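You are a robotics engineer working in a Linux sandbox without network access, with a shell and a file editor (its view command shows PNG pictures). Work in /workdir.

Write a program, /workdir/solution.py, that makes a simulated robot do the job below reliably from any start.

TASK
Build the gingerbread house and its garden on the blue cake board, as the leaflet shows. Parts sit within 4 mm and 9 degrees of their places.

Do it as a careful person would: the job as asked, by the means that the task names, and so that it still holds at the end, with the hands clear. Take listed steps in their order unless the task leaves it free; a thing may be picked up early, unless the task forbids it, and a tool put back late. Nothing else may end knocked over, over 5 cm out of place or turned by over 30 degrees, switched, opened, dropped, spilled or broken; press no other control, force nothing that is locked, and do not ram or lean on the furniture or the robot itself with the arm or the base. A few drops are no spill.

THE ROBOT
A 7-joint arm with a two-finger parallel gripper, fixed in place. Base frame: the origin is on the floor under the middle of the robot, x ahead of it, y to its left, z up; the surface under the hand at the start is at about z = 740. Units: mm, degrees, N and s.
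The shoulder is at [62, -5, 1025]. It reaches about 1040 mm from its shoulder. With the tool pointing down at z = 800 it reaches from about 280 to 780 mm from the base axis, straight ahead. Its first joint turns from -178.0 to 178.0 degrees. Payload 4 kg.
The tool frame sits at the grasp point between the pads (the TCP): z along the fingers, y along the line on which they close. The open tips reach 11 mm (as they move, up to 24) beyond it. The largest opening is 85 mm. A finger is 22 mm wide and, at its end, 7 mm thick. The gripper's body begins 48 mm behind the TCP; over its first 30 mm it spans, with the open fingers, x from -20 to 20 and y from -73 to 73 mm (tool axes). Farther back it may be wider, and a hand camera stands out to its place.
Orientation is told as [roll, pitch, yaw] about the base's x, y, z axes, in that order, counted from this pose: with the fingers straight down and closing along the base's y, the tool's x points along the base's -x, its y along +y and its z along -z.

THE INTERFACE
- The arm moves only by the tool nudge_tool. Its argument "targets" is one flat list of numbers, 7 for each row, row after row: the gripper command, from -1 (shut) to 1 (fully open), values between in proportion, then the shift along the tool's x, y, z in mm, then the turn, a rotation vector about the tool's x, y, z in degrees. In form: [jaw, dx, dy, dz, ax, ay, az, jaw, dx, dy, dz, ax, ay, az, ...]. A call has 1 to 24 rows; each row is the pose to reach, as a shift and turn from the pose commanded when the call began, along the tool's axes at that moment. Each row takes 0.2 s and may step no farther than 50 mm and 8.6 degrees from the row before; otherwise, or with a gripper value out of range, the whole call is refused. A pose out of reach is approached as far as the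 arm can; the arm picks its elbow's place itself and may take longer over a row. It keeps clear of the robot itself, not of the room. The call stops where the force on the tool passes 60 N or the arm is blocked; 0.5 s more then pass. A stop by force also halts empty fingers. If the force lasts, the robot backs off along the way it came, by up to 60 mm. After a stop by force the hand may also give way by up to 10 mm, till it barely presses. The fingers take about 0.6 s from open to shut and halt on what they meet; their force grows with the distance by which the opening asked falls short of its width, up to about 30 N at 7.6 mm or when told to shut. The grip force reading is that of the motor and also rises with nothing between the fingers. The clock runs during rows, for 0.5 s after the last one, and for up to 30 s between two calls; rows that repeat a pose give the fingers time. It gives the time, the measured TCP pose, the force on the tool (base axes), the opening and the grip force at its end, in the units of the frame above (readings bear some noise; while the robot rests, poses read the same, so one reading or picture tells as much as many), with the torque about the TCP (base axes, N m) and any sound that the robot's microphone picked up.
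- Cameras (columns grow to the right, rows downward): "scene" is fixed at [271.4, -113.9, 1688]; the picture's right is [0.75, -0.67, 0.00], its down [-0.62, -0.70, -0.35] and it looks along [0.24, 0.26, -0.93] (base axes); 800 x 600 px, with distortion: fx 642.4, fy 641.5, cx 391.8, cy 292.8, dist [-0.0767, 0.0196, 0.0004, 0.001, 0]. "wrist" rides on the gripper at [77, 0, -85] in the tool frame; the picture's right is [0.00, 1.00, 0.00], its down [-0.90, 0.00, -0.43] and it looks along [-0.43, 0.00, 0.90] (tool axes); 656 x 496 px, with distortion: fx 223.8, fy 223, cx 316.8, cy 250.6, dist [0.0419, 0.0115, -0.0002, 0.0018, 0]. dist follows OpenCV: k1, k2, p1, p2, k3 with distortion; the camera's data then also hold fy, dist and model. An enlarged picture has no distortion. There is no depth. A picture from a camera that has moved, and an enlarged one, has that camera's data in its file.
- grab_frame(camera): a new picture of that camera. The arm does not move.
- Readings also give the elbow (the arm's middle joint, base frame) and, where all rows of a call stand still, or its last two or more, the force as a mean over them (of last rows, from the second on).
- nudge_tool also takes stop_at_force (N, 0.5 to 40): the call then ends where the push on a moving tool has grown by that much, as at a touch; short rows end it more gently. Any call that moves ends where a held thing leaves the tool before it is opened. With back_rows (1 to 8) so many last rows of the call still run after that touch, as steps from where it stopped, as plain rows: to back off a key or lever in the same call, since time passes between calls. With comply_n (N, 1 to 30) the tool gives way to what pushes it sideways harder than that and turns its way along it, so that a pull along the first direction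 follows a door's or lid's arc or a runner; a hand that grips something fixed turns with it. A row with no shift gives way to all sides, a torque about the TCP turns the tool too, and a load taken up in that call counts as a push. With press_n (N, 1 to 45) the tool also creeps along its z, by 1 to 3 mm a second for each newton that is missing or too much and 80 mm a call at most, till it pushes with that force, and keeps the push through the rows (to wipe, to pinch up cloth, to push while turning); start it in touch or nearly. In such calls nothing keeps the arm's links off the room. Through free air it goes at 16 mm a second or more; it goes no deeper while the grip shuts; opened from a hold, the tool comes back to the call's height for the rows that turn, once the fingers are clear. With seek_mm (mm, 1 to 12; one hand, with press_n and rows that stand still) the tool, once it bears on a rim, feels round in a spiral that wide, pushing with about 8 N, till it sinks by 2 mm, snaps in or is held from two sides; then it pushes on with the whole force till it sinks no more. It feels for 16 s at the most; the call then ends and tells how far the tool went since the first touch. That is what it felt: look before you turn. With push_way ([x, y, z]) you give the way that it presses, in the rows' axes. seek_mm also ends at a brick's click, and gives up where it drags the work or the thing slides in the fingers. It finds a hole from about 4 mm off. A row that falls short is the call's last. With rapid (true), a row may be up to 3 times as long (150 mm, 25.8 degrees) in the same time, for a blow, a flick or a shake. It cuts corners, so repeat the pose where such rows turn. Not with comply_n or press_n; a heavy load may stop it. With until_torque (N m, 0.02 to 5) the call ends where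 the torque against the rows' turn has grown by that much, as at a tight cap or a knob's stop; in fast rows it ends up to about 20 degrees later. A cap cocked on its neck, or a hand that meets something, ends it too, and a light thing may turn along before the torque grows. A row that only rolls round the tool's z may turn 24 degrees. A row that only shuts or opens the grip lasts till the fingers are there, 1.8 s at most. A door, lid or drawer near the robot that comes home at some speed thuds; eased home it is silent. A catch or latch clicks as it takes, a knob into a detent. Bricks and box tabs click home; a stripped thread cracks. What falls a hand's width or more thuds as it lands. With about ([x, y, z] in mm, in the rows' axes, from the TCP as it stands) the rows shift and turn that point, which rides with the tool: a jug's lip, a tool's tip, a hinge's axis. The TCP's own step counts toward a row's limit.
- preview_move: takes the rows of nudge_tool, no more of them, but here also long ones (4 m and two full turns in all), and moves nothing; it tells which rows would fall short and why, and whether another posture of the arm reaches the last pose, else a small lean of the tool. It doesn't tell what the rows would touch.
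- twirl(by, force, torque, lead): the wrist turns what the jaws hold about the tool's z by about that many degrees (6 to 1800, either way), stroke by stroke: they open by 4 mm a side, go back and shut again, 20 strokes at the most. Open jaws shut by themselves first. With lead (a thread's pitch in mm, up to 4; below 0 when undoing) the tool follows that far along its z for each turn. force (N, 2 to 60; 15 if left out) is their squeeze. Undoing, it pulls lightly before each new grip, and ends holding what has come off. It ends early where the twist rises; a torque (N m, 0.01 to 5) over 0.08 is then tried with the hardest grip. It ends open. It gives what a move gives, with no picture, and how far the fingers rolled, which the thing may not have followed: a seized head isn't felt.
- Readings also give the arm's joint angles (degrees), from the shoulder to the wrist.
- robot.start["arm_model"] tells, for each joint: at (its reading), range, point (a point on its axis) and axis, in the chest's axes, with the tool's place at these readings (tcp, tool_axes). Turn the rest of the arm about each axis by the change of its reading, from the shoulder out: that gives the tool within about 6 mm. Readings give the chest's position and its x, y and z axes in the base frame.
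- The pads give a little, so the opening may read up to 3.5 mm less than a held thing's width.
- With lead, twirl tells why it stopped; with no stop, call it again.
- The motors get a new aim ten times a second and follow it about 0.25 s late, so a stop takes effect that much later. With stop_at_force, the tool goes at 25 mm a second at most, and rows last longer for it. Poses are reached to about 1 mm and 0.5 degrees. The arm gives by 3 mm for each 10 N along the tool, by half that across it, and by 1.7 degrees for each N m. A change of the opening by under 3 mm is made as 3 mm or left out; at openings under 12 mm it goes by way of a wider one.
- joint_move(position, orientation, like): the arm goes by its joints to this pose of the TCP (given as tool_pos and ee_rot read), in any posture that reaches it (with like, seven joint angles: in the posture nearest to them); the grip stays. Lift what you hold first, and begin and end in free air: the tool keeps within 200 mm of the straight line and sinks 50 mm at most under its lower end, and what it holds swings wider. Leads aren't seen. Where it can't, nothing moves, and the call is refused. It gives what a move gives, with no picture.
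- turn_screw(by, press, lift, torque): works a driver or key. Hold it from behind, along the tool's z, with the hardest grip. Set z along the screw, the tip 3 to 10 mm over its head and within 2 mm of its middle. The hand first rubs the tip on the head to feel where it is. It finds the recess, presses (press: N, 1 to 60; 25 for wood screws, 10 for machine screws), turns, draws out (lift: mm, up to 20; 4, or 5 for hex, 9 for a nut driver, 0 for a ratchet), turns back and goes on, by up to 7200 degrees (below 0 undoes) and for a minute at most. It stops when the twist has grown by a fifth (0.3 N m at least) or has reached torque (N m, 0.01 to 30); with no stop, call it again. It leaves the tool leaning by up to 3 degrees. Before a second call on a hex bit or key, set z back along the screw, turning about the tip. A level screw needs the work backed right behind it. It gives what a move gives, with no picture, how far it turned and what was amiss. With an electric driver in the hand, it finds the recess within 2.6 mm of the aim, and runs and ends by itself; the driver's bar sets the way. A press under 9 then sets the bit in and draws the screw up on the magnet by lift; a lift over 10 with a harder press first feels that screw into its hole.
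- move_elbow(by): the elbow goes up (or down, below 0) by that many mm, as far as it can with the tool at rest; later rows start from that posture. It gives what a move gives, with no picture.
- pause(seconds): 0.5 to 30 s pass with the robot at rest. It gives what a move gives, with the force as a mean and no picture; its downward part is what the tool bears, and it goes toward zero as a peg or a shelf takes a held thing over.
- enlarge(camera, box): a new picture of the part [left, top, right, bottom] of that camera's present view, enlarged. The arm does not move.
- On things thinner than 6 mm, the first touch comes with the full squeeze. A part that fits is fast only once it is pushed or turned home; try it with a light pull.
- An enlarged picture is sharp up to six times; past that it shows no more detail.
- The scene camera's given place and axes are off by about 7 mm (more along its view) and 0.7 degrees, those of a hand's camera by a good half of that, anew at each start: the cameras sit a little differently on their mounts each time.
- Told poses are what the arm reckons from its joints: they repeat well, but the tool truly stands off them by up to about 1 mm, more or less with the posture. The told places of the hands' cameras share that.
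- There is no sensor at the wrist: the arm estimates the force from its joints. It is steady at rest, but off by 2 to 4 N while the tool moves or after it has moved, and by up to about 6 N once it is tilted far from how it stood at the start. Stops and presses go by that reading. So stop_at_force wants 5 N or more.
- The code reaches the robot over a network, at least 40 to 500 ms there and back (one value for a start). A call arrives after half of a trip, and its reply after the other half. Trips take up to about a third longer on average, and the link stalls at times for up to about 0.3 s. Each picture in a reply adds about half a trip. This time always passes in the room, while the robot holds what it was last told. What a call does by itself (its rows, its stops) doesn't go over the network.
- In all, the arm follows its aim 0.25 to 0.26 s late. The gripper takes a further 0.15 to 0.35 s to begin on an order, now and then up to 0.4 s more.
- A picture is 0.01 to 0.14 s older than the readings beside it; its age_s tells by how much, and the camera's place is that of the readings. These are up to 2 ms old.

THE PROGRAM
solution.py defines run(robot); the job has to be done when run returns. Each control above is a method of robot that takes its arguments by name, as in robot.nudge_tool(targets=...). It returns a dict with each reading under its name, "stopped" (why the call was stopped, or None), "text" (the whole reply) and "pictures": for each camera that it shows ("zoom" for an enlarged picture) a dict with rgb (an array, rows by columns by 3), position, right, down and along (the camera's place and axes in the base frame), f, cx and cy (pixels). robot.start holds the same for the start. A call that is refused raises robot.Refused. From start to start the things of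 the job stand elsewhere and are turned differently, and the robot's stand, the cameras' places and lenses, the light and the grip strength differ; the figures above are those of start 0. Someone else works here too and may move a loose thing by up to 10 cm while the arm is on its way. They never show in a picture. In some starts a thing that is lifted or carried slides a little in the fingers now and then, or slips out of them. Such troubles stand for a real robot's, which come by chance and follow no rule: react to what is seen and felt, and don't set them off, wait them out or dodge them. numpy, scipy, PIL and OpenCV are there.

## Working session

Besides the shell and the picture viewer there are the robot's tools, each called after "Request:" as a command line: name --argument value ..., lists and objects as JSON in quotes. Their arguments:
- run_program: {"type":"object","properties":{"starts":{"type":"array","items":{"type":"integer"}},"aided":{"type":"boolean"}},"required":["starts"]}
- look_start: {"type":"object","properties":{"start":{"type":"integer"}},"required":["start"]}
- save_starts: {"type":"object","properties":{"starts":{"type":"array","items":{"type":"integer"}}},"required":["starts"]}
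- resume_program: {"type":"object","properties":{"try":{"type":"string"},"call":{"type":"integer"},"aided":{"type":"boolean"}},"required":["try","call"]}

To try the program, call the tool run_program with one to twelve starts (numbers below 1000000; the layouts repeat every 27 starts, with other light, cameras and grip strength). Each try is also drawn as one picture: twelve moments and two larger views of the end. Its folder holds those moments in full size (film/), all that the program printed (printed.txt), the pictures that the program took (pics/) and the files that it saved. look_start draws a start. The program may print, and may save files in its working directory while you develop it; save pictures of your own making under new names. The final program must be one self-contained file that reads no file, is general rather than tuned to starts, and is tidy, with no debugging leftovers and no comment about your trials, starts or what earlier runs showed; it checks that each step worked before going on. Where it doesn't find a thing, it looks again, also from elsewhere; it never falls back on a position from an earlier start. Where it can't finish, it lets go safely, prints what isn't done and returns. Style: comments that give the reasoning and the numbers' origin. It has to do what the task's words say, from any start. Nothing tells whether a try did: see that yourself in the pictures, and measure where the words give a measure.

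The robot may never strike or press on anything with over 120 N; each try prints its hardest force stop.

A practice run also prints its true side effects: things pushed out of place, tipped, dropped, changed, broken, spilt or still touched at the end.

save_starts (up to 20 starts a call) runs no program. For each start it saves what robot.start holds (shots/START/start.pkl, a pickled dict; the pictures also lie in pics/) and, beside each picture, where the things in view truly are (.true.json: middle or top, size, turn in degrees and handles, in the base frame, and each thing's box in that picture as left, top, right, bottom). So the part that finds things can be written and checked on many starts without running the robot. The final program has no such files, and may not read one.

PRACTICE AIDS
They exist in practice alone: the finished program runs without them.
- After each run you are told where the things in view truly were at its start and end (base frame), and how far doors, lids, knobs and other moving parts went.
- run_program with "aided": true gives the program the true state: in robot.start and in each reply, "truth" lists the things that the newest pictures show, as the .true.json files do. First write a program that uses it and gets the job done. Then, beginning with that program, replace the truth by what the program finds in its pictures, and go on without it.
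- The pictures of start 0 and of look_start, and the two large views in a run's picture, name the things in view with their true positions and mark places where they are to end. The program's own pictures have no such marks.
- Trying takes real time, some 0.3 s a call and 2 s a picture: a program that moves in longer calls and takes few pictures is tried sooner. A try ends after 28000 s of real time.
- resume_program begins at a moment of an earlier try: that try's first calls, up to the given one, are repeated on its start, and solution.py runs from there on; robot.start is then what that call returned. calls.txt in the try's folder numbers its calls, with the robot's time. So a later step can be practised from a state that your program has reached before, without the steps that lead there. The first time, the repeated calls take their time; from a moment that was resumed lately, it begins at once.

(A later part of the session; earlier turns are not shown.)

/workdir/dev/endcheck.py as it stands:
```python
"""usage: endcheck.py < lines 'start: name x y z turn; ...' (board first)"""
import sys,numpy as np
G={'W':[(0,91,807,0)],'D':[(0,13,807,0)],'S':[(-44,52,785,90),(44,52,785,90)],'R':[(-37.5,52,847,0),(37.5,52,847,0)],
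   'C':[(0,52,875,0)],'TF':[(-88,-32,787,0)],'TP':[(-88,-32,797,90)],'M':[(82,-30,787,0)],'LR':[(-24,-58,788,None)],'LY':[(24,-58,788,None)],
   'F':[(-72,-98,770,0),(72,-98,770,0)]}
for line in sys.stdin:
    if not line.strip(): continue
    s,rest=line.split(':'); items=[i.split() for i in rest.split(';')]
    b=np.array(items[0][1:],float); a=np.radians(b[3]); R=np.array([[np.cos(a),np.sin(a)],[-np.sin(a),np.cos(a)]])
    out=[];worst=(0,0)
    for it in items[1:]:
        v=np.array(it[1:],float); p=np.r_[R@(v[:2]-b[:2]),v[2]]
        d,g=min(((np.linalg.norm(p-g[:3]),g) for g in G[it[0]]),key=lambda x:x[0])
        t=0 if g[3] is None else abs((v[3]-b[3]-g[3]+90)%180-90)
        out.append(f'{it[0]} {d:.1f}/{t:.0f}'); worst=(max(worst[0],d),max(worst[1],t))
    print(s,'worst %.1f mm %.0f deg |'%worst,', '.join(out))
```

View /workdir/runs/089_start2010/film.png

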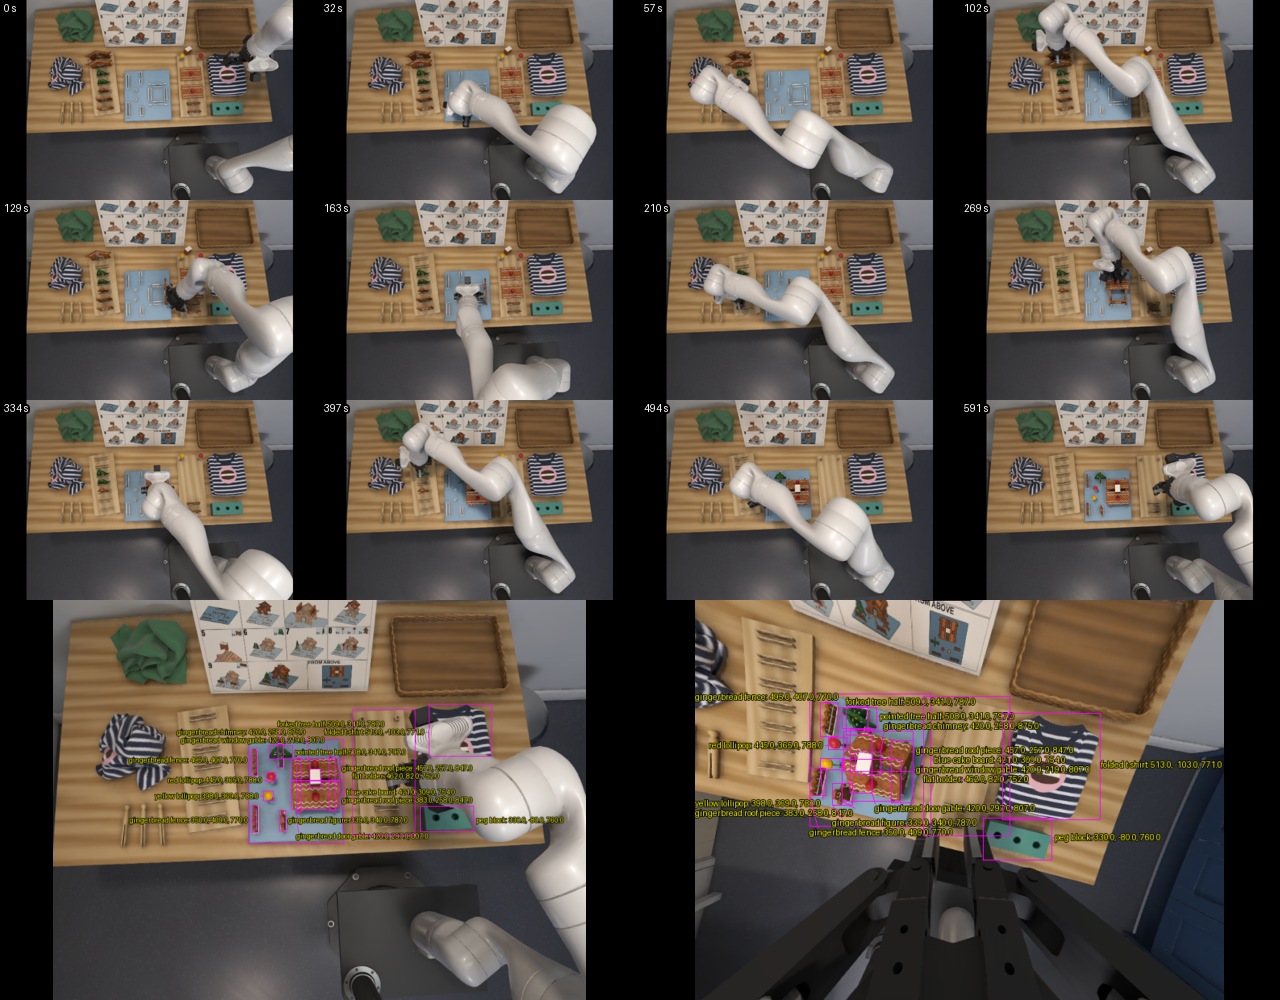

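Request:
run_program --starts '[2012,2013,2014,2015,2016,2017]'

```text
start 2012: the program ran to its end; ended at 665 s after 289 calls; force stops 0; side effects: none; picture: runs/090_start2012/film.png
truly, at the start (base frame, mm): blue cake board middle [583.0, 222.0, 754.0], turned -91.0 degrees; gingerbread window gable middle [641.0, 445.0, 803.0], turned -91.0 degrees; gingerbread door gable middle [686.0, 445.0, 803.0], turned -91.0 degrees; gingerbread side piece middle [416.0, 447.0, 781.0], turned -91.0 degrees; gingerbread side piece middle [461.0, 447.0, 781.0], turned -91.0 degrees; gingerbread roof piece middle [510.0, -6.0, 762.0], turned -3.0 degrees; gingerbread roof piece middle [602.0, -11.0, 762.0], turned -3.0 degrees; gingerbread chimney middle [666.0, -12.0, 768.0], turned 5.0 degrees; forked tree half middle [551.0, 446.0, 783.0], turned -91.0 degrees; pointed tree half middle [596.0, 446.0, 793.0], turned -91.0 degrees; gingerbread figure middle [506.0, 446.0, 783.0], turned -91.0 degrees; red lollipop middle [676.0, -63.0, 784.0], turned -93.0 degrees; yellow lollipop middle [706.0, 39.0, 753.0], turned 152.0 degrees; gingerbread fence middle [405.0, 0.0, 766.0], turned -93.0 degrees; gingerbread fence middle [447.0, -3.0, 766.0], turned -93.0 degrees; peg block middle [430.0, -180.0, 760.0], turned -90.0 degrees
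truly, at the end (base frame, mm): blue cake board middle [583.0, 222.0, 754.0], turned -91.0 degrees; gingerbread window gable middle [674.0, 221.0, 807.0], turned -91.0 degrees; gingerbread door gable middle [596.0, 222.0, 807.0], turned -91.0 degrees; gingerbread side piece middle [637.0, 265.0, 785.0], turned 179.0 degrees; gingerbread side piece middle [635.0, 178.0, 785.0], turned 179.0 degrees; gingerbread roof piece middle [636.0, 259.0, 847.0], turned 89.0 degrees; gingerbread roof piece middle [635.0, 184.0, 847.0], turned 89.0 degrees; gingerbread chimney middle [636.0, 222.0, 876.0], turned 89.0 degrees; forked tree half middle [553.0, 311.0, 787.0], turned -91.0 degrees; pointed tree half middle [554.0, 311.0, 797.0], turned 179.0 degrees; gingerbread figure middle [551.0, 140.0, 787.0], turned -91.0 degrees; red lollipop middle [527.0, 248.0, 788.0], turned -61.0 degrees; yellow lollipop middle [525.0, 200.0, 788.0], turned 139.0 degrees; gingerbread fence middle [486.0, 295.0, 770.0], turned -91.0 degrees; gingerbread fence middle [483.0, 151.0, 770.0], turned -91.0 degrees; flat holder middle [545.0, -8.0, 752.0], turned -93.0 degrees
All parts are in their places.

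start 2013: the program ran to its end; ended at 667 s after 297 calls; force stops 0; side effects: none; picture: runs/090_start2013/film.png
truly, at the start (base frame, mm): blue cake board middle [293.0, 524.0, 754.0], turned -43.0 degrees; gingerbread window gable middle [168.0, 729.0, 803.0], turned -46.0 degrees; gingerbread door gable middle [200.0, 760.0, 803.0], turned -46.0 degrees; gingerbread side piece middle [7.0, 571.0, 781.0], turned -46.0 degrees; gingerbread side piece middle [39.0, 603.0, 781.0], turned -46.0 degrees; gingerbread roof piece middle [386.0, 290.0, 762.0], turned 45.0 degrees; gingerbread roof piece middle [451.0, 355.0, 762.0], turned 45.0 degrees; gingerbread chimney middle [506.0, 410.0, 768.0], turned -45.0 degrees; forked tree half middle [104.0, 666.0, 783.0], turned -46.0 degrees; pointed tree half middle [136.0, 697.0, 793.0], turned -46.0 degrees; gingerbread figure middle [71.0, 634.0, 783.0], turned -46.0 degrees; red lollipop middle [539.0, 376.0, 784.0], turned -45.0 degrees; yellow lollipop middle [498.0, 476.0, 752.0], turned 116.0 degrees; gingerbread fence middle [312.0, 216.0, 766.0], turned -45.0 degrees; gingerbread fence middle [341.0, 245.0, 766.0], turned -45.0 degrees; flat holder middle [411.0, 315.0, 752.0], turned -45.0 degrees
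truly, at the end (base frame, mm): blue cake board middle [293.0, 524.0, 754.0], turned -43.0 degrees; gingerbread window gable middle [356.0, 591.0, 807.0], turned -43.0 degrees; gingerbread door gable middle [302.0, 534.0, 807.0], turned -43.0 degrees; gingerbread side piece middle [298.0, 593.0, 785.0], turned -134.0 degrees; gingerbread roof piece middle [302.0, 588.0, 847.0], turned 137.0 degrees; gingerbread roof piece middle [357.0, 537.0, 847.0], turned 137.0 degrees; gingerbread chimney middle [329.0, 562.0, 875.0], turned 137.0 degrees; forked tree half middle [208.0, 561.0, 787.0], turned -43.0 degrees; pointed tree half middle [208.0, 562.0, 797.0], turned -134.0 degrees; gingerbread figure middle [333.0, 446.0, 787.0], turned -43.0 degrees; red lollipop middle [236.0, 499.0, 788.0], turned 1.0 degrees; yellow lollipop middle [268.0, 465.0, 788.0], turned 106.0 degrees; gingerbread fence middle [173.0, 503.0, 770.0], turned 137.0 degrees; gingerbread fence middle [278.0, 404.0, 770.0], turned 137.0 degrees; dolly peg middle [-72.0, 637.0, 747.0], turned -40.0 degrees
All parts are in their places.

start 2014: the program ran to its end; ended at 683 s after 267 calls; force stops 0; side effects: none; picture: runs/090_start2014/film.png
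truly, at the start (base frame, mm): blue cake board middle [537.0, 121.0, 754.0], turned -88.0 degrees; gingerbread window gable middle [603.0, 338.0, 803.0], turned -90.0 degrees; gingerbread door gable middle [648.0, 338.0, 803.0], turned -90.0 degrees; gingerbread side piece middle [378.0, 338.0, 781.0], turned -90.0 degrees; gingerbread side piece middle [423.0, 338.0, 781.0], turned -90.0 degrees; gingerbread roof piece middle [496.0, -112.0, 762.0], turned 1.0 degrees; gingerbread roof piece middle [588.0, -110.0, 762.0], turned 1.0 degrees; gingerbread chimney middle [666.0, -109.0, 768.0], turned -89.0 degrees; forked tree half middle [513.0, 338.0, 783.0], turned -90.0 degrees; pointed tree half middle [558.0, 338.0, 793.0], turned -90.0 degrees; gingerbread figure middle [468.0, 338.0, 783.0], turned -90.0 degrees; red lollipop middle [666.0, -157.0, 784.0], turned -89.0 degrees; yellow lollipop middle [667.0, -64.0, 784.0], turned -89.0 degrees; gingerbread fence middle [391.0, -114.0, 766.0], turned -89.0 degrees; gingerbread fence middle [433.0, -113.0, 766.0], turned -89.0 degrees; dolly peg middle [400.0, 451.0, 747.0], turned -85.0 degrees
truly, at the end (base frame, mm): blue cake board middle [537.0, 121.0, 754.0], turned -88.0 degrees; gingerbread window gable middle [628.0, 124.0, 807.0], turned -88.0 degrees; gingerbread door gable middle [550.0, 122.0, 807.0], turned -89.0 degrees; gingerbread side piece middle [591.0, 79.0, 785.0], turned -178.0 degrees; gingerbread roof piece middle [589.0, 160.0, 847.0], turned -88.0 degrees; gingerbread roof piece middle [591.0, 85.0, 847.0], turned 92.0 degrees; gingerbread chimney middle [590.0, 123.0, 875.0], turned 92.0 degrees; forked tree half middle [503.0, 207.0, 787.0], turned -88.0 degrees; pointed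 tree half middle [503.0, 208.0, 797.0], turned -179.0 degrees; gingerbread figure middle [509.0, 37.0, 787.0], turned -88.0 degrees; red lollipop middle [479.0, 143.0, 788.0], turned -58.0 degrees; yellow lollipop middle [480.0, 95.0, 788.0], turned -58.0 degrees; gingerbread fence middle [437.0, 190.0, 770.0], turned 92.0 degrees; gingerbread fence middle [442.0, 46.0, 770.0], turned 92.0 degrees; slotted holder middle [513.0, 338.0, 749.0], turned -90.0 degrees; dolly peg middle [400.0, 451.0, 747.0], turned -85.0 degrees
All parts are in their places.

start 2015: the program ran to its end; ended at 823 s after 364 calls; force stops 0; side effects: none; picture: runs/090_start2015/film.png
truly, at the start (base frame, mm): blue cake board middle [238.0, 464.0, 754.0], turned 38.0 degrees; gingerbread window gable middle [160.0, 700.0, 803.0], turned -47.0 degrees; gingerbread door gable middle [193.0, 731.0, 803.0], turned -47.0 degrees; gingerbread side piece middle [-4.0, 546.0, 781.0], turned -47.0 degrees; gingerbread side piece middle [28.0, 577.0, 781.0], turned -47.0 degrees; gingerbread roof piece middle [386.0, 290.0, 762.0], turned 45.0 degrees; gingerbread roof piece middle [451.0, 355.0, 762.0], turned 45.0 degrees; gingerbread chimney middle [551.0, 424.0, 758.0], turned -45.0 degrees; forked tree half middle [94.0, 638.0, 783.0], turned -47.0 degrees; pointed tree half middle [127.0, 669.0, 793.0], turned -47.0 degrees; gingerbread figure middle [61.0, 608.0, 783.0], turned -47.0 degrees; red lollipop middle [508.0, 463.0, 752.0], turned 143.0 degrees; yellow lollipop middle [486.0, 411.0, 760.0], turned 119.0 degrees; gingerbread fence middle [312.0, 216.0, 766.0], turned -45.0 degrees; gingerbread fence middle [341.0, 245.0, 766.0], turned -45.0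 degrees; slotted holder middle [94.0, 638.0, 749.0], turned -47.0 degrees
truly, at the end (base frame, mm): blue cake board middle [238.0, 464.0, 754.0], turned 38.0 degrees; gingerbread window gable middle [182.0, 536.0, 807.0], turned -142.0 degrees; gingerbread door gable middle [230.0, 475.0, 807.0], turned -142.0 degrees; gingerbread side piece middle [171.0, 479.0, 785.0], turned -52.0 degrees; gingerbread side piece middle [240.0, 533.0, 785.0], turned -52.0 degrees; gingerbread roof piece middle [176.0, 483.0, 847.0], turned 38.0 degrees; gingerbread roof piece middle [236.0, 528.0, 847.0], turned 38.0 degrees; gingerbread chimney middle [207.0, 505.0, 875.0], turned 38.0 degrees; forked tree half middle [189.0, 385.0, 787.0], turned -142.0 degrees; pointed tree half middle [189.0, 386.0, 797.0], turned -52.0 degrees; gingerbread figure middle [320.0, 491.0, 787.0], turned -142.0 degrees; red lollipop middle [256.0, 405.0, 788.0], turned -126.0 degrees; yellow lollipop middle [293.0, 434.0, 788.0], turned -125.0 degrees; gingerbread fence middle [242.0, 342.0, 770.0], turned 38.0 degrees; gingerbread fence middle [355.0, 430.0, 770.0], turned 38.0 degrees; slotted holder middle [94.0, 638.0, 749.0], turned -47.0 degrees
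red lollipop: the arm was stopped: stopped in row 5: the force on the tool changed by as much as was asked; the commanded pose now lies on the row's line, as far along as the tool got
All parts are in their places.

start 2016: the program ran to its end; ended at 543 s after 261 calls; force stops 0; side effects: none; picture: runs/090_start2016/film.png
truly, at the start (base frame, mm): blue cake board middle [460.0, 249.0, 754.0], turned -91.0 degrees; gingerbread window gable middle [578.0, 487.0, 803.0], turned -91.0 degrees; gingerbread door gable middle [623.0, 486.0, 803.0], turned -91.0 degrees; gingerbread side piece middle [353.0, 491.0, 781.0], turned -91.0 degrees; gingerbread side piece middle [398.0, 490.0, 781.0], turned -91.0 degrees; gingerbread roof piece middle [428.0, 32.0, 762.0], turned 0.0 degrees; gingerbread roof piece middle [520.0, 32.0, 762.0], turned 0.0 degrees; gingerbread chimney middle [598.0, 32.0, 768.0], turned -90.0 degrees; forked tree half middle [488.0, 488.0, 783.0], turned -91.0 degrees; pointed tree half middle [533.0, 487.0, 793.0], turned -91.0 degrees; gingerbread figure middle [443.0, 489.0, 783.0], turned -91.0 degrees; red lollipop middle [597.0, -16.0, 784.0], turned -90.0 degrees; yellow lollipop middle [664.0, 111.0, 748.0], turned 60.0 degrees; gingerbread fence middle [323.0, 32.0, 766.0], turned -90.0 degrees; gingerbread fence middle [365.0, 32.0, 766.0], turned -90.0 degrees; flat holder middle [463.0, 32.0, 752.0], turned -90.0 degrees
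truly, at the end (base frame, mm): blue cake board middle [460.0, 249.0, 754.0], turned -91.0 degrees; gingerbread window gable middle [551.0, 246.0, 807.0], turned -91.0 degrees; gingerbread door gable middle [473.0, 248.0, 807.0], turned -92.0 degrees; gingerbread roof piece middle [514.0, 284.0, 847.0], turned -91.0 degrees; gingerbread roof piece middle [512.0, 209.0, 847.0], turned 89.0 degrees; gingerbread chimney middle [512.0, 247.0, 875.0], turned -91.0 degrees; forked tree half middle [430.0, 337.0, 787.0], turned -92.0 degrees; pointed tree half middle [431.0, 337.0, 797.0], turned 178.0 degrees; gingerbread figure middle [428.0, 167.0, 787.0], turned -92.0 degrees; red lollipop middle [402.0, 275.0, 788.0], turned -46.0 degrees; yellow lollipop middle [401.0, 228.0, 788.0], turned -146.0 degrees; gingerbread fence middle [364.0, 323.0, 770.0], turned -91.0 degrees; gingerbread fence middle [360.0, 179.0, 770.0], turned -91.0 degrees
All parts are in their places.

start 2017: the program ran to its end; ended at 587 s after 257 calls; force stops 0; side effects: none; picture: runs/090_start2017/film.png
truly, at the start (base frame, mm): blue cake board middle [461.0, 259.0, 754.0], turned 97.0 degrees; gingerbread window gable middle [619.0, 498.0, 803.0], turned -90.0 degrees; gingerbread door gable middle [664.0, 498.0, 803.0], turned -90.0 degrees; gingerbread side piece middle [394.0, 498.0, 781.0], turned -90.0 degrees; gingerbread side piece middle [439.0, 498.0, 781.0], turned -90.0 degrees; gingerbread roof piece middle [478.0, 32.0, 762.0], turned 0.0 degrees; gingerbread roof piece middle [570.0, 32.0, 762.0], turned 0.0 degrees; gingerbread chimney middle [648.0, 32.0, 768.0], turned -90.0 degrees; forked tree half middle [529.0, 498.0, 783.0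], turned -90.0 degrees; pointed tree half middle [574.0, 498.0, 793.0], turned -90.0 degrees; gingerbread figure middle [484.0, 498.0, 783.0], turned -90.0 degrees; red lollipop middle [647.0, -16.0, 784.0], turned -90.0 degrees; yellow lollipop middle [650.0, 77.0, 784.0], turned -90.0 degrees; gingerbread fence middle [373.0, 32.0, 766.0], turned -90.0 degrees; gingerbread fence middle [415.0, 32.0, 766.0], turned -90.0 degrees; flat holder middle [513.0, 32.0, 752.0], turned -90.0 degrees
truly, at the end (base frame, mm): blue cake board middle [461.0, 259.0, 754.0], turned 97.0 degrees; gingerbread window gable middle [371.0, 248.0, 807.0], turned -83.0 degrees; gingerbread door gable middle [448.0, 257.0, 807.0], turned -83.0 degrees; gingerbread side piece middle [415.0, 209.0, 785.0], turned -173.0 degrees; gingerbread side piece middle [403.0, 296.0, 785.0], turned -173.0 degrees; gingerbread roof piece middle [414.0, 215.0, 847.0], turned 97.0 degrees; gingerbread roof piece middle [404.0, 289.0, 847.0], turned -83.0 degrees; gingerbread chimney middle [410.0, 252.0, 875.0], turned -83.0 degrees; forked tree half middle [504.0, 175.0, 787.0], turned -83.0 degrees; pointed tree half middle [504.0, 175.0, 797.0], turned -173.0 degrees; gingerbread figure middle [480.0, 343.0, 787.0], turned -83.0 degrees; red lollipop middle [522.0, 244.0, 788.0], turned -68.0 degrees; yellow lollipop middle [517.0, 291.0, 788.0], turned -52.0 degrees; gingerbread fence middle [568.0, 200.0, 770.0], turned -83.0 degrees; gingerbread fence middle [549.0, 342.0, 770.0], turned -83.0 degrees; flat holder middle [513.0, 32.0, 752.0], turned -90.0 degrees
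All parts are in their places.
```

```bash
cd /workdir; python dev/endcheck.py <<'E'
2012: B 583 222 754 -91; W 674 221 807 -91; D 596 222 807 -91; S 637 265 785 179; S 635 178 785 179; R 636 259 847 89; R 635 184 847 89; C 636 222 876 89; TF 553 311 787 -91; TP 554 311 797 179; M 551 140 787 -91; LR 527 248 788 0; LY 525 200 788 0; F 486 295 770 -91; F 483 151 770 -91
2013: B 293 524 754 -43; W 356 591 807 -43; D 302 534 807 -43; S 298 593 785 -134; R 302 588 847 137; R 357 537 847 137; C 329 562 875 137; TF 208 561 787 -43; TP 208 562 797 -134; M 333 446 787 -43; LR 236 499 788 0; LY 268 465 788 0; F 173 503 770 137; F 278 404 770 137
2014: B 537 121 754 -88; W 628 124 807 -88; D 550 122 807 -89; S 591 79 785 -178; R 589 160 847 -88; R 591 85 847 92; C 590 123 875 92; TF 503 207 787 -88; TP 503 208 797 -179; M 509 37 787 -88; LR 479 143 788 0; LY 480 95 788 0; F 437 190 770 92; F 442 46 770 92
2015: B 238 464 754 38; W 182 536 807 -142; D 230 475 807 -142; S 171 479 785 -52; S 240 533 785 -52; R 176 483 847 38; R 236 528 847 38; C 207 505 875 38; TF 189 385 787 -142; TP 189 386 797 -52; M 320 491 787 -142; LR 256 405 788 0; LY 293 434 788 0; F 242 342 770 38; F 355 430 770 38
2016: B 460 249 754 -91; W 551 246 807 -91; D 473 248 807 -92; R 514 284 847 -91; R 512 209 847 89; C 512 247 875 -91; TF 430 337 787 -92; TP 431 337 797 178; M 428 167 787 -92; LR 402 275 788 0; LY 401 228 788 0; F 364 323 770 -91; F 360 179 770 -91
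2017: B 461 259 754 97; W 371 248 807 -83; D 448 257 807 -83; S 415 209 785 -173; S 403 296 785 -173; R 414 215 847 97; R 404 289 847 -83; C 410 252 875 -83; TF 504 175 787 -83; TP 504 175 797 -173; M 480 343 787 -83; LR 522 244 788 0; LY 517 291 788 0; F 568 200 770 -83; F 549 342 770 -83
E
```

```text
2012 worst 1.9 mm 0 deg | W 0.6/0, D 0.2/0, S 1.2/0, S 1.2/0, R 0.5/0, R 0.8/0, C 1.7/0, TF 0.6/0, TP 1.5/0, M 0.8/0, LR 1.9/0, LY 1.1/0, F 0.8/0, F 1.0/0
2013 worst 3.0 mm 1 deg | W 1.0/0, D 0.5/0, S 2.0/1, R 1.0/0, R 1.2/0, C 0.5/0, TF 1.2/0, TP 1.8/1, M 0.5/0, LR 1.1/0, LY 3.0/0, F 1.6/0, F 1.1/0
2014 worst 1.4 mm 1 deg | W 0.2/0, D 0.5/1, S 0.5/0, R 1.4/0, R 0.8/0, C 1.0/0, TF 1.3/0, TP 1.1/1, M 1.3/0, LR 0.8/0, LY 0.1/0, F 0.6/0, F 0.6/0
2015 worst 1.9 mm 0 deg | W 0.3/0, D 0.8/0, S 1.2/0, S 1.1/0, R 1.2/0, R 0.5/0, C 1.0/0, TF 0.8/0, TP 1.5/0, M 1.1/0, LR 1.9/0, LY 1.0/0, F 0.6/0, F 1.1/0
2016 worst 2.1 mm 1 deg | W 1.4/0, D 0.8/1, R 2.1/0, R 1.7/0, C 1.1/0, TF 0.7/1, TP 1.6/1, M 0.8/1, LR 1.1/0, LY 2.1/0, F 0.8/0, F 0.8/0
2017 worst 1.8 mm 0 deg | W 0.3/0, D 0.4/0, S 0.3/0, S 1.1/0, R 0.4/0, R 1.2/0, C 0.9/0, TF 0.8/0, TP 0.8/0, M 1.3/0, LR 1.8/0, LY 1.8/0, F 1.1/0, F 0.6/0
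```

Request:
run_program --starts '[2018,2019,2020,2021,2022]'

```text
start 2018: the program ran to its end; ended at 558 s after 240 calls; force stops 0; side effects: chimney broken; picture: runs/091_start2018/film.png
truly, at the start (base frame, mm): blue cake board middle [588.0, 310.0, 754.0], turned -93.0 degrees; gingerbread window gable middle [580.0, 548.0, 803.0], turned -87.0 degrees; gingerbread door gable middle [624.0, 551.0, 803.0], turned -87.0 degrees; gingerbread side piece middle [355.0, 536.0, 781.0], turned -87.0 degrees; gingerbread side piece middle [400.0, 539.0, 781.0], turned -87.0 degrees; gingerbread roof piece middle [478.0, 82.0, 762.0], turned 0.0 degrees; gingerbread roof piece middle [570.0, 82.0, 762.0], turned 0.0 degrees; gingerbread chimney middle [705.0, 79.0, 756.0], turned -11.0 degrees; forked tree half middle [490.0, 543.0, 783.0], turned -87.0 degrees; pointed tree half middle [535.0, 546.0, 793.0], turned -87.0 degrees; gingerbread figure middle [445.0, 541.0, 783.0], turned -87.0 degrees; red lollipop middle [376.0, 143.0, 757.0], turned -68.0 degrees; yellow lollipop middle [649.0, 127.0, 784.0], turned -90.0 degrees; gingerbread fence middle [373.0, 82.0, 766.0], turned -90.0 degrees; gingerbread fence middle [415.0, 82.0, 766.0], turned -90.0 degrees; folded t-shirt middle [563.0, -103.0, 771.0], turned -89.0 degrees
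truly, at the end (base frame, mm): blue cake board middle [588.0, 310.0, 754.0], turned -93.0 degrees; gingerbread window gable middle [679.0, 305.0, 807.0], turned -93.0 degrees; gingerbread door gable middle [601.0, 310.0, 807.0], turned -93.0 degrees; gingerbread roof piece middle [642.0, 345.0, 847.0], turned 87.0 degrees; gingerbread roof piece middle [639.0, 270.0, 847.0], turned 87.0 degrees; gingerbread chimney middle [-7832.0, -7803.0, -60000.0], turned 19.0 degrees; forked tree half middle [490.0, 543.0, 783.0], turned -87.0 degrees; pointed tree half middle [535.0, 546.0, 793.0], turned -87.0 degrees; gingerbread figure middle [445.0, 541.0, 783.0], turned -87.0 degrees; red lollipop middle [376.0, 143.0, 757.0], turned -68.0 degrees; yellow lollipop middle [649.0, 127.0, 784.0], turned -90.0 degrees; gingerbread fence middle [373.0, 82.0, 766.0], turned -90.0 degrees; gingerbread fence middle [415.0, 82.0, 766.0], turned -90.0 degrees
chimney: the arm was stopped: stopped in row 3: the held thing left the tool; the commanded pose is now the measured one
chimney: it isn't to be seen
chimney: it isn't to be seen
chimney: it isn't to be seen
chimney: it isn't to be seen
chimney: it isn't to be seen
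chimney: it isn't to be seen
chimney: it isn't to be seen
Stopped: too many setbacks. Not in place: chimney, forked tree half, pointed tree half, red lollipop, yellow lollipop, figure, left fence, right fence.

start 2019: the program ran to its end; ended at 523 s after 241 calls; force stops 0; side effects: lolly red on the floor; picture: runs/091_start2019/film.png
truly, at the start (base frame, mm): blue cake board middle [317.0, 463.0, 754.0], turned -49.0 degrees; gingerbread window gable middle [242.0, 720.0, 803.0], turned -44.0 degrees; gingerbread door gable middle [273.0, 753.0, 803.0], turned -44.0 degrees; gingerbread side piece middle [87.0, 557.0, 781.0], turned -44.0 degrees; gingerbread side piece middle [118.0, 590.0, 781.0], turned -44.0 degrees; gingerbread roof piece middle [492.0, 325.0, 762.0], turned 45.0 degrees; gingerbread roof piece middle [557.0, 390.0, 762.0], turned 45.0 degrees; gingerbread chimney middle [612.0, 446.0, 768.0], turned -45.0 degrees; forked tree half middle [180.0, 655.0, 783.0], turned -44.0 degrees; pointed tree half middle [211.0, 688.0, 793.0], turned -44.0 degrees; gingerbread figure middle [149.0, 622.0, 783.0], turned -44.0 degrees; red lollipop middle [645.0, 411.0, 784.0], turned -45.0 degrees; yellow lollipop middle [581.0, 479.0, 784.0], turned -45.0 degrees; gingerbread fence middle [418.0, 251.0, 766.0], turned -45.0 degrees; gingerbread fence middle [448.0, 281.0, 766.0], turned -45.0 degrees; flat holder middle [517.0, 350.0, 752.0], turned -45.0 degrees
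truly, at the end (base frame, mm): blue cake board middle [317.0, 463.0, 754.0], turned -49.0 degrees; gingerbread window gable middle [386.0, 522.0, 807.0], turned -49.0 degrees; gingerbread door gable middle [327.0, 471.0, 807.0], turned -49.0 degrees; gingerbread side piece middle [326.0, 530.0, 785.0], turned -139.0 degrees; gingerbread side piece middle [384.0, 464.0, 785.0], turned -139.0 degrees; gingerbread roof piece middle [332.0, 525.0, 847.0], turned -49.0 degrees; gingerbread roof piece middle [380.0, 468.0, 847.0], turned 131.0 degrees; gingerbread chimney middle [355.0, 497.0, 876.0], turned 131.0 degrees; forked tree half middle [235.0, 508.0, 787.0], turned -49.0 degrees; pointed tree half middle [235.0, 508.0, 797.0], turned -139.0 degrees; gingerbread figure middle [149.0, 622.0, 783.0], turned -44.0 degrees; red lollipop middle [494.0, 2.0, 8.0], turned -29.0 degrees; yellow lollipop middle [581.0, 479.0, 784.0], turned -45.0 degrees; gingerbread fence middle [418.0, 251.0, 766.0], turned -45.0 degrees; gingerbread fence middle [448.0, 281.0, 766.0], turned -45.0 degrees; peg block middle [537.0, 142.0, 760.0], turned -45.0 degrees
red lollipop: the arm was stopped: stopped in row 1: the held thing left the tool; the commanded pose is now the measured one
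red lollipop: no grip can move the red lollipop
red lollipop: no grip can move the red lollipop
red lollipop: no grip can move the red lollipop
red lollipop: no grip can move the red lollipop
red lollipop: no grip can move the red lollipop
red lollipop: no grip can move the red lollipop
red lollipop: no grip can move the red lollipop
Stopped: too many setbacks. Not in place: red lollipop, yellow lollipop, figure, left fence, right fence.

start 2020: the program ran to its end; ended at 533 s after 240 calls; force stops 0; side effects: none; picture: runs/091_start2020/film.png
truly, at the start (base frame, mm): blue cake board middle [528.0, 169.0, 754.0], turned 5.0 degrees; gingerbread window gable middle [595.0, 398.0, 803.0], turned -90.0 degrees; gingerbread door gable middle [640.0, 399.0, 803.0], turned -90.0 degrees; gingerbread side piece middle [370.0, 396.0, 781.0], turned -90.0 degrees; gingerbread side piece middle [415.0, 397.0, 781.0], turned -90.0 degrees; gingerbread roof piece middle [472.0, -59.0, 762.0], turned -3.0 degrees; gingerbread roof piece middle [564.0, -63.0, 762.0], turned -3.0 degrees; gingerbread chimney middle [642.0, -67.0, 768.0], turned -93.0 degrees; forked tree half middle [505.0, 398.0, 783.0], turned -90.0 degrees; pointed tree half middle [550.0, 398.0, 793.0], turned -90.0 degrees; gingerbread figure middle [460.0, 397.0, 783.0], turned -90.0 degrees; red lollipop middle [639.0, -114.0, 784.0], turned -93.0 degrees; yellow lollipop middle [613.0, 65.0, 765.0], turned 6.0 degrees; gingerbread fence middle [367.0, -54.0, 766.0], turned -93.0 degrees; gingerbread fence middle [409.0, -56.0, 766.0], turned -93.0 degrees; dolly peg middle [400.0, 501.0, 747.0], turned -85.0 degrees
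truly, at the end (base frame, mm): blue cake board middle [528.0, 169.0, 754.0], turned 5.0 degrees; gingerbread window gable middle [521.0, 260.0, 807.0], turned -175.0 degrees; gingerbread door gable middle [527.0, 182.0, 807.0], turned -175.0 degrees; gingerbread side piece middle [479.0, 217.0, 785.0], turned -85.0 degrees; gingerbread side piece middle [568.0, 226.0, 785.0], turned -85.0 degrees; gingerbread roof piece middle [486.0, 218.0, 847.0], turned 4.0 degrees; gingerbread roof piece middle [561.0, 225.0, 847.0], turned 5.0 degrees; gingerbread chimney middle [524.0, 221.0, 876.0], turned 4.0 degrees; forked tree half middle [443.0, 129.0, 787.0], turned -175.0 degrees; pointed tree half middle [443.0, 130.0, 797.0], turned -85.0 degrees; gingerbread figure middle [460.0, 397.0, 783.0], turned -90.0 degrees; red lollipop middle [405.0, -8.0, 774.0], turned -86.0 degrees; yellow lollipop middle [613.0, 65.0, 765.0], turned 6.0 degrees; gingerbread fence middle [367.0, -54.0, 766.0], turned -93.0 degrees; gingerbread fence middle [410.0, -57.0, 766.0], turned -93.0 degrees; flat holder middle [507.0, -60.0, 752.0], turned -93.0 degrees
red lollipop: it has missed its socket
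red lollipop: no grip can move the red lollipop
red lollipop: no grip can move the red lollipop
red lollipop: no grip can move the red lollipop
red lollipop: no grip can move the red lollipop
red lollipop: no grip can move the red lollipop
red lollipop: no grip can move the red lollipop
red lollipop: no grip can move the red lollipop
Stopped: too many setbacks. Not in place: red lollipop, yellow lollipop, figure, left fence, right fence.

start 2021: the program ran to its end; ended at 580 s after 261 calls; force stops 0; side effects: none; picture: runs/091_start2021/film.png
truly, at the start (base frame, mm): blue cake board middle [489.0, 215.0, 754.0], turned -92.0 degrees; gingerbread window gable middle [556.0, 440.0, 803.0], turned -90.0 degrees; gingerbread door gable middle [601.0, 440.0, 803.0], turned -90.0 degrees; gingerbread side piece middle [331.0, 439.0, 781.0], turned -90.0 degrees; gingerbread side piece middle [376.0, 439.0, 781.0], turned -90.0 degrees; gingerbread roof piece middle [408.0, -6.0, 762.0], turned -1.0 degrees; gingerbread roof piece middle [500.0, -7.0, 762.0], turned -1.0 degrees; gingerbread chimney middle [578.0, -8.0, 768.0], turned -91.0 degrees; forked tree half middle [466.0, 440.0, 783.0], turned -90.0 degrees; pointed tree half middle [511.0, 440.0, 793.0], turned -90.0 degrees; gingerbread figure middle [421.0, 439.0, 783.0], turned -90.0 degrees; red lollipop middle [577.0, -56.0, 784.0], turned -91.0 degrees; yellow lollipop middle [580.0, 37.0, 784.0], turned -91.0 degrees; gingerbread fence middle [303.0, -5.0, 766.0], turned -91.0 degrees; gingerbread fence middle [345.0, -5.0, 766.0], turned -91.0 degrees; flat holder middle [443.0, -7.0, 752.0], turned -91.0 degrees
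truly, at the end (base frame, mm): blue cake board middle [489.0, 215.0, 754.0], turned -92.0 degrees; gingerbread window gable middle [580.0, 211.0, 807.0], turned -92.0 degrees; gingerbread door gable middle [502.0, 214.0, 807.0], turned -92.0 degrees; gingerbread roof piece middle [544.0, 250.0, 847.0], turned -92.0 degrees; gingerbread roof piece middle [540.0, 175.0, 847.0], turned 88.0 degrees; gingerbread chimney middle [541.0, 213.0, 875.0], turned -92.0 degrees; forked tree half middle [461.0, 304.0, 787.0], turned -92.0 degrees; pointed tree half middle [462.0, 304.0, 797.0], turned 177.0 degrees; gingerbread figure middle [455.0, 134.0, 787.0], turned -92.0 degrees; red lollipop middle [433.0, 241.0, 788.0], turned -48.0 degrees; yellow lollipop middle [432.0, 193.0, 788.0], turned -62.0 degrees; gingerbread fence middle [395.0, 291.0, 770.0], turned 88.0 degrees; gingerbread fence middle [388.0, 147.0, 770.0], turned 88.0 degrees; slotted holder middle [466.0, 440.0, 749.0], turned -90.0 degrees
All parts are in their places.

start 2022: the program ran to its end; ended at 786 s after 307 calls; force stops 0; side effects: none; picture: runs/091_start2022/film.png
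truly, at the start (base frame, mm): blue cake board middle [253.0, 566.0, 754.0], turned -128.0 degrees; gingerbread window gable middle [138.0, 774.0, 803.0], turned -43.0 degrees; gingerbread door gable middle [168.0, 807.0, 803.0], turned -43.0 degrees; gingerbread side piece middle [-15.0, 609.0, 781.0], turned -43.0 degrees; gingerbread side piece middle [16.0, 642.0, 781.0], turned -43.0 degrees; gingerbread roof piece middle [386.0, 361.0, 762.0], turned 45.0 degrees; gingerbread roof piece middle [451.0, 426.0, 762.0], turned 45.0 degrees; gingerbread chimney middle [506.0, 481.0, 768.0], turned -45.0 degrees; forked tree half middle [77.0, 708.0, 783.0], turned -43.0 degrees; pointed tree half middle [107.0, 741.0, 793.0], turned -43.0 degrees; gingerbread figure middle [46.0, 675.0, 783.0], turned -43.0 degrees; red lollipop middle [465.0, 555.0, 748.0], turned -58.0 degrees; yellow lollipop middle [436.0, 524.0, 752.0], turned -147.0 degrees; gingerbread fence middle [312.0, 286.0, 766.0], turned -45.0 degrees; gingerbread fence middle [341.0, 316.0, 766.0], turned -45.0 degrees; flat holder middle [411.0, 385.0, 752.0], turned -45.0 degrees
truly, at the end (base frame, mm): blue cake board middle [253.0, 566.0, 754.0], turned -128.0 degrees; gingerbread window gable middle [325.0, 509.0, 807.0], turned -128.0 degrees; gingerbread door gable middle [264.0, 558.0, 807.0], turned -128.0 degrees; gingerbread side piece middle [321.0, 568.0, 785.0], turned -39.0 degrees; gingerbread side piece middle [267.0, 499.0, 785.0], turned -39.0 degrees; gingerbread roof piece middle [317.0, 563.0, 847.0], turned 51.0 degrees; gingerbread roof piece middle [272.0, 503.0, 847.0], turned 51.0 degrees; gingerbread chimney middle [295.0, 533.0, 875.0], turned -129.0 degrees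; forked tree half middle [283.0, 654.0, 787.0], turned -128.0 degrees; pointed tree half middle [283.0, 655.0, 797.0], turned -38.0 degrees; gingerbread figure middle [179.0, 519.0, 787.0], turned -128.0 degrees; red lollipop middle [224.0, 618.0, 788.0], turned 112.0 degrees; yellow lollipop middle [194.0, 580.0, 788.0], turned 134.0 degrees; gingerbread fence middle [221.0, 683.0, 770.0], turned -129.0 degrees; gingerbread fence middle [132.0, 570.0, 770.0], turned -128.0 degrees; peg block middle [431.0, 177.0, 760.0], turned -45.0 degrees
All parts are in their places.
```

```bash
cd /workdir; wc -l src/*.py; for s in 2018 2019 2020; do echo == $s; cat runs/091_start$s/printed.txt | head -30; ls runs/091_start$s/pics | wc -l; done; sed -n 1,6p runs/091_start2018/calls.txt | cut -c1-300
```

```text
   328 src/a_geom.py
   147 src/b_models.py
   406 src/c_vision.py
   208 src/d_arm.py
   268 src/e_parts.py
   221 src/f_bench.py
   465 src/g_finder.py
   186 src/h_planner.py
   258 src/i_builder.py
   140 src/z_dev.py
  2627 total
== 2018
chimney: the arm was stopped: stopped in row 3: the held thing left the tool; the commanded pose is now the measured one
chimney: it isn't to be seen
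chimney: it isn't to be seen
chimney: it isn't to be seen
chimney: it isn't to be seen
chimney: it isn't to be seen
chimney: it isn't to be seen
chimney: it isn't to be seen
Stopped: too many setbacks. Not in place: chimney, forked tree half, pointed tree half, red lollipop, yellow lollipop, figure, left fence, right fence.
184
== 2019
red lollipop: the arm was stopped: stopped in row 1: the held thing left the tool; the commanded pose is now the measured one
red lollipop: no grip can move the red lollipop
red lollipop: no grip can move the red lollipop
red lollipop: no grip can move the red lollipop
red lollipop: no grip can move the red lollipop
red lollipop: no grip can move the red lollipop
red lollipop: no grip can move the red lollipop
red lollipop: no grip can move the red lollipop
Stopped: too many setbacks. Not in place: red lollipop, yellow lollipop, figure, left fence, right fence.
168
== 2020
red lollipop: it has missed its socket
red lollipop: no grip can move the red lollipop
red lollipop: no grip can move the red lollipop
red lollipop: no grip can move the red lollipop
red lollipop: no grip can move the red lollipop
red lollipop: no grip can move the red lollipop
red lollipop: no grip can move the red lollipop
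red lollipop: no grip can move the red lollipop
Stopped: too many setbacks. Not in place: red lollipop, yellow lollipop, figure, left fence, right fence.
174
1 1.7 s nudge_tool
2 3.6 s nudge_tool
3 7.8 s nudge_tool
4 11.6 s nudge_tool
5 15.6 s nudge_tool
6 15.7 s enlarge
```

```bash
cd /workdir; for f in src/*.py; do echo "#### $f"; grep -nE "^(def|class) |^    def " $f | cut -c1-150; done
```

```text
#### src/a_geom.py
27:def pose(at=(0, 0, 0), x=0, y=0, z=0):
35:def twist(v):
43:def untwist(T):
47:def inv(T):
51:def apply(T, points):
57:def shifted(T, by):
63:def unit(v):
67:def angle(a, b):
71:def apart(A, B):
77:def heading(T):
81:def between(A, B, share):
88:class Shape:
95:    def __init__(self, outline, half, colour, at=None):
112:    def moved(self, T):
117:    def _sample_edges(self, step):
147:    def _flat_distance(self, u):
164:    def local_distance(self, p):
170:    def hides(self, points, eye, depth):
187:    def contour(self, eye):
198:    def _straight_edges(self, e):
212:    def _round_edges(self, e):
221:    def facets(self):
229:    def skin(self, step):
246:class Ball(Shape):
247:    def __init__(self, radius, colour, at=None):
251:    def _round_edges(self, e):
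259:def arc(centre, radius, start, end, n):
264:def mirrored(right):
269:def block(x0, x1, y0, y1, z0, z1, colour):
273:class Solid:
276:    def __init__(self, shapes):
283:    def distance(self, points, cap):
297:    def hides(self, points, eye, depth):
308:    def skin(self, step):
317:    def patches(self, count):
326:def joined(things):
#### src/b_models.py
9:def tip(opening):
14:def link(a, b, radius):
21:def fingers(opening):
48:def finger_tips(opening):
56:def hand_points(opening):
69:def plate(right, colour="ginger"):
73:def rails(at, half, colour):
79:def stops(at, x):
84:def socket(at, colour):
143:def lollipop(colour):
#### src/c_vision.py
22:def within(value, low, high, soft=0.04):
26:def sample(image, uv):
35:def camera_pose(picture):
42:class View:
49:    def __init__(self, picture, T, cast=(0, 0), screens=(), wobble=0.3):
57:    def eye(self):
60:    def project(self, points):
64:    def scale(self, points):
68:    def across(self, A, B):
72:    def frames(self, points, margin=3):
76:    def sees(self, points, others=()):
87:    def shift(self, by):
91:    def _kept(self, key, make):
97:    def smooth(self, blur):
100:    def chroma(self):
106:    def colour(self, name):
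115:    def cover(self, things, colour=None):
128:    def forget(self):
137:class Edges:
140:    def __init__(self, solid, T, view, others):
163:    def measure(self, T, reach):
199:    def match(self, moved, spread):
208:class Fit:
214:    def __init__(self, T, quality=0.0, weakest=0.0, count=0, support=0.0, mount=None):
219:def levers(T, p, m):
225:def fit(solid, T, views, freedom, others=(), reach=4.0, pivot=None, mount=None):
290:class Pattern:
294:    def __init__(self, *fields):
299:    def patches(self, count):
306:class Clues:
310:    def __init__(self, views, known=(), size=None):
313:    def map(self, view, colour, blur):
332:    def spots(self, colour, points, blur, count):
339:    def likeness(self, solid, poses, blur, count=160):
358:    def hunt(self, solid, poses, spread, keep=5, count=160):
382:def distinct(solid, poses, scores, count):
393:def grid(centre, reach, step, levels):
400:def spun(anchor, places, turn, stances=(np.eye(4),)):
#### src/d_arm.py
8:class Setback(Exception):
16:class Chain:
19:    def __init__(self, start):
33:    def forward(self, q):
46:    def stretch(self, T):
53:    def drawn_in(self, T):
60:    def solve(self, T, roll=150, slack=0):
88:class Arm:
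91:    def __init__(self, robot):
102:    def camera(self):
106:    def note(self, reply, aim=None):
124:    def call(self, control, **arguments):
130:    def send(self, poses, **options):
134:    def follow(self, path, stride=40, **options):
154:    def raise_elbow(self):
160:    def unwind(self, T):
171:    def jaw(self, opening):
175:    def pinch(self, width, contact):
193:    def look(self, points, margin):
#### src/e_parts.py
21:class Grip:
24:    def __init__(self, T, width, contact, cost, touch, spare):
31:def grips(point, closing, width, contact, tilts, bites, offsets=(0,), cost=0.0, way=-Z, spare=11):
46:def level_axes(step):
50:def either_way(*tilts):
54:class Kind:
63:    def __init__(self, solid, ways_to_hold, stances, stages, turn=180, steady=None, edgewise=()):
70:    def plain(self, T):
74:    def tipped(self, T):
81:    def error(self, T, goal):
92:def end_grips(point, width, way=-Z):
101:def askew_grips(width, thick):
115:def plate_kind(solid, height, bites, across=None, stages=(28, 15)):
127:def lollipop_grips():
156:def lollipop_kind(colour):
162:def chimney_kind():
169:def roof_kind():
197:def corner_first(half):
213:class Thing:
216:    def __init__(self, name, solid):
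219:    def under(self, points, margin=0.0):
224:class Part(Thing):
229:    def __init__(self, name, kind, goal, holder, rest, entries=()):
235:def kit(slotted, flat):
#### src/f_bench.py
10:class Relief:
15:    def __init__(self, things):
23:    def cells(self, points):
27:    def lift(self, poses, points):
33:def room(points, things):
39:def arch(needs):
47:class Bench:
50:    def __init__(self, arm):
62:    def around(self, *leaving):
66:    def screens(self, T):
71:    def look(self, points, margin=10):
76:    def move(self, thing, T):
83:    def in_place(self, part):
88:    def ground(self, points):
95:    def relief(self):
98:    def moving_points(self, opening=None):
103:    def route(self, A, joints, B):
135:    def way_to(self, T):
146:    def travel(self, T):
154:    def backdrop(self, T):
170:    def viewpoints(self, target, distance):
183:    def tour(self, points, count, leaving=(), earlier=(), turning=False, face=None):
#### src/g_finder.py
20:def bounds(solid, T, more=0.0):
25:def levelled(T, z):
29:def surface(solid, T):
33:def stayed(part, T):
38:def merit(found):
42:def best_fit(solid, starts, views, freedom, others=(), reaches=(5,), pivot=None):
50:def right_side_up(T, views, others):
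54:    def redness(S):
61:def blue_patch(picture):
74:class Finder:
77:    def __init__(self, bench):
80:    def climb(self, height):
94:    def overview(self, spot):
111:    def spots_to_try(self):
120:    def find_board(self, views, centre, reach, mount=None):
137:    def remount(self, correction, views):
142:    def survey(self):
176:    def take_stock(self, views=None):
207:    def follow_board(self, views):
216:    def follow_holder(self, holder, views):
234:    def find_leaflet(self, views):
242:    def find_holder(self, holder, views):
259:    def balance(self, views, shades, known):
266:    def calibrate(self, distant):
282:    def refit(self, part, views, freedom=None):
290:    def confirm(self, part, view, freedom=None, least=GOOD):
296:    def measure(self, part, views, others):
312:    def study(self, part, views=()):
340:    def seek(self, part):
347:    def fit_board(self, view, place):
355:    def check_board(self, view, place):
362:    def check_hold(self, view, pushed=False):
393:    def true_stick(self, view):
427:    def search(self, part, views, centre, reach):
#### src/h_planner.py
12:def tightness(gap):
17:def lean(tools):
21:class Move:
24:    def __init__(self, cost, grip=None, base=None, place=None):
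27:    def __bool__(self):
32:class Planner:
36:    def __init__(self, bench):
40:    def effort(self, tools, lift):
59:    def crowding(self, part, T, grip):
76:    def holds(self, part, T):
96:    def choose(self, part, holds, base, place, limit):
113:    def stopovers(self, part):
130:    def present_holds(self, part):
133:    def plan(self, part, limit=DEAREST):
149:    def aside(self, part, limit=DEAREST):
156:    def loose(self, part):
162:    def blocker(self, part):
167:    def hindrance(self, part, cost):
177:    def entry(self, part, target):
#### src/i_builder.py
10:class Builder:
11:    def __init__(self, robot):
19:    def take(self, part, grip):
40:    def target(self, part, move):
48:    def aim(self, part, move, height):
52:    def sight(self, part, move):
73:    def probe(self, part, move):
85:    def look_at_load(self):
89:    def check_push(self):
94:    def put(self, part, move):
132:    def let_go(self):
138:    def recover(self):
156:    def locate(self, part):
162:    def carry(self, part, move):
171:    def advance(self, part):
194:    def undone(self):
198:    def survey(self):
208:    def build(self):
233:    def give_up(self):
249:def run(robot):
#### src/z_dev.py
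3:def _fmt(a):
13:def log(*a):
17:def record(view,picture,arm):
25:def _truth():
28:def _is(part,t): return part.name.replace('left ','').replace('right ','') in t['name']
29:def true_err(part,bench):
35:def true_off(part,T):
41:def show(tag,views,items,bench=None):
54:def _plain(x):
59:class Tape:
60:    def __init__(s,robot):
64:    def __getattr__(s,name):
72:def survey_only(B):
82:def lolli_test(B):
95:def drop_test(B):
99:    def dropping(T):
111:def resume_state(B):
120:def flip_test(B):
123:    def flipping(p):
```

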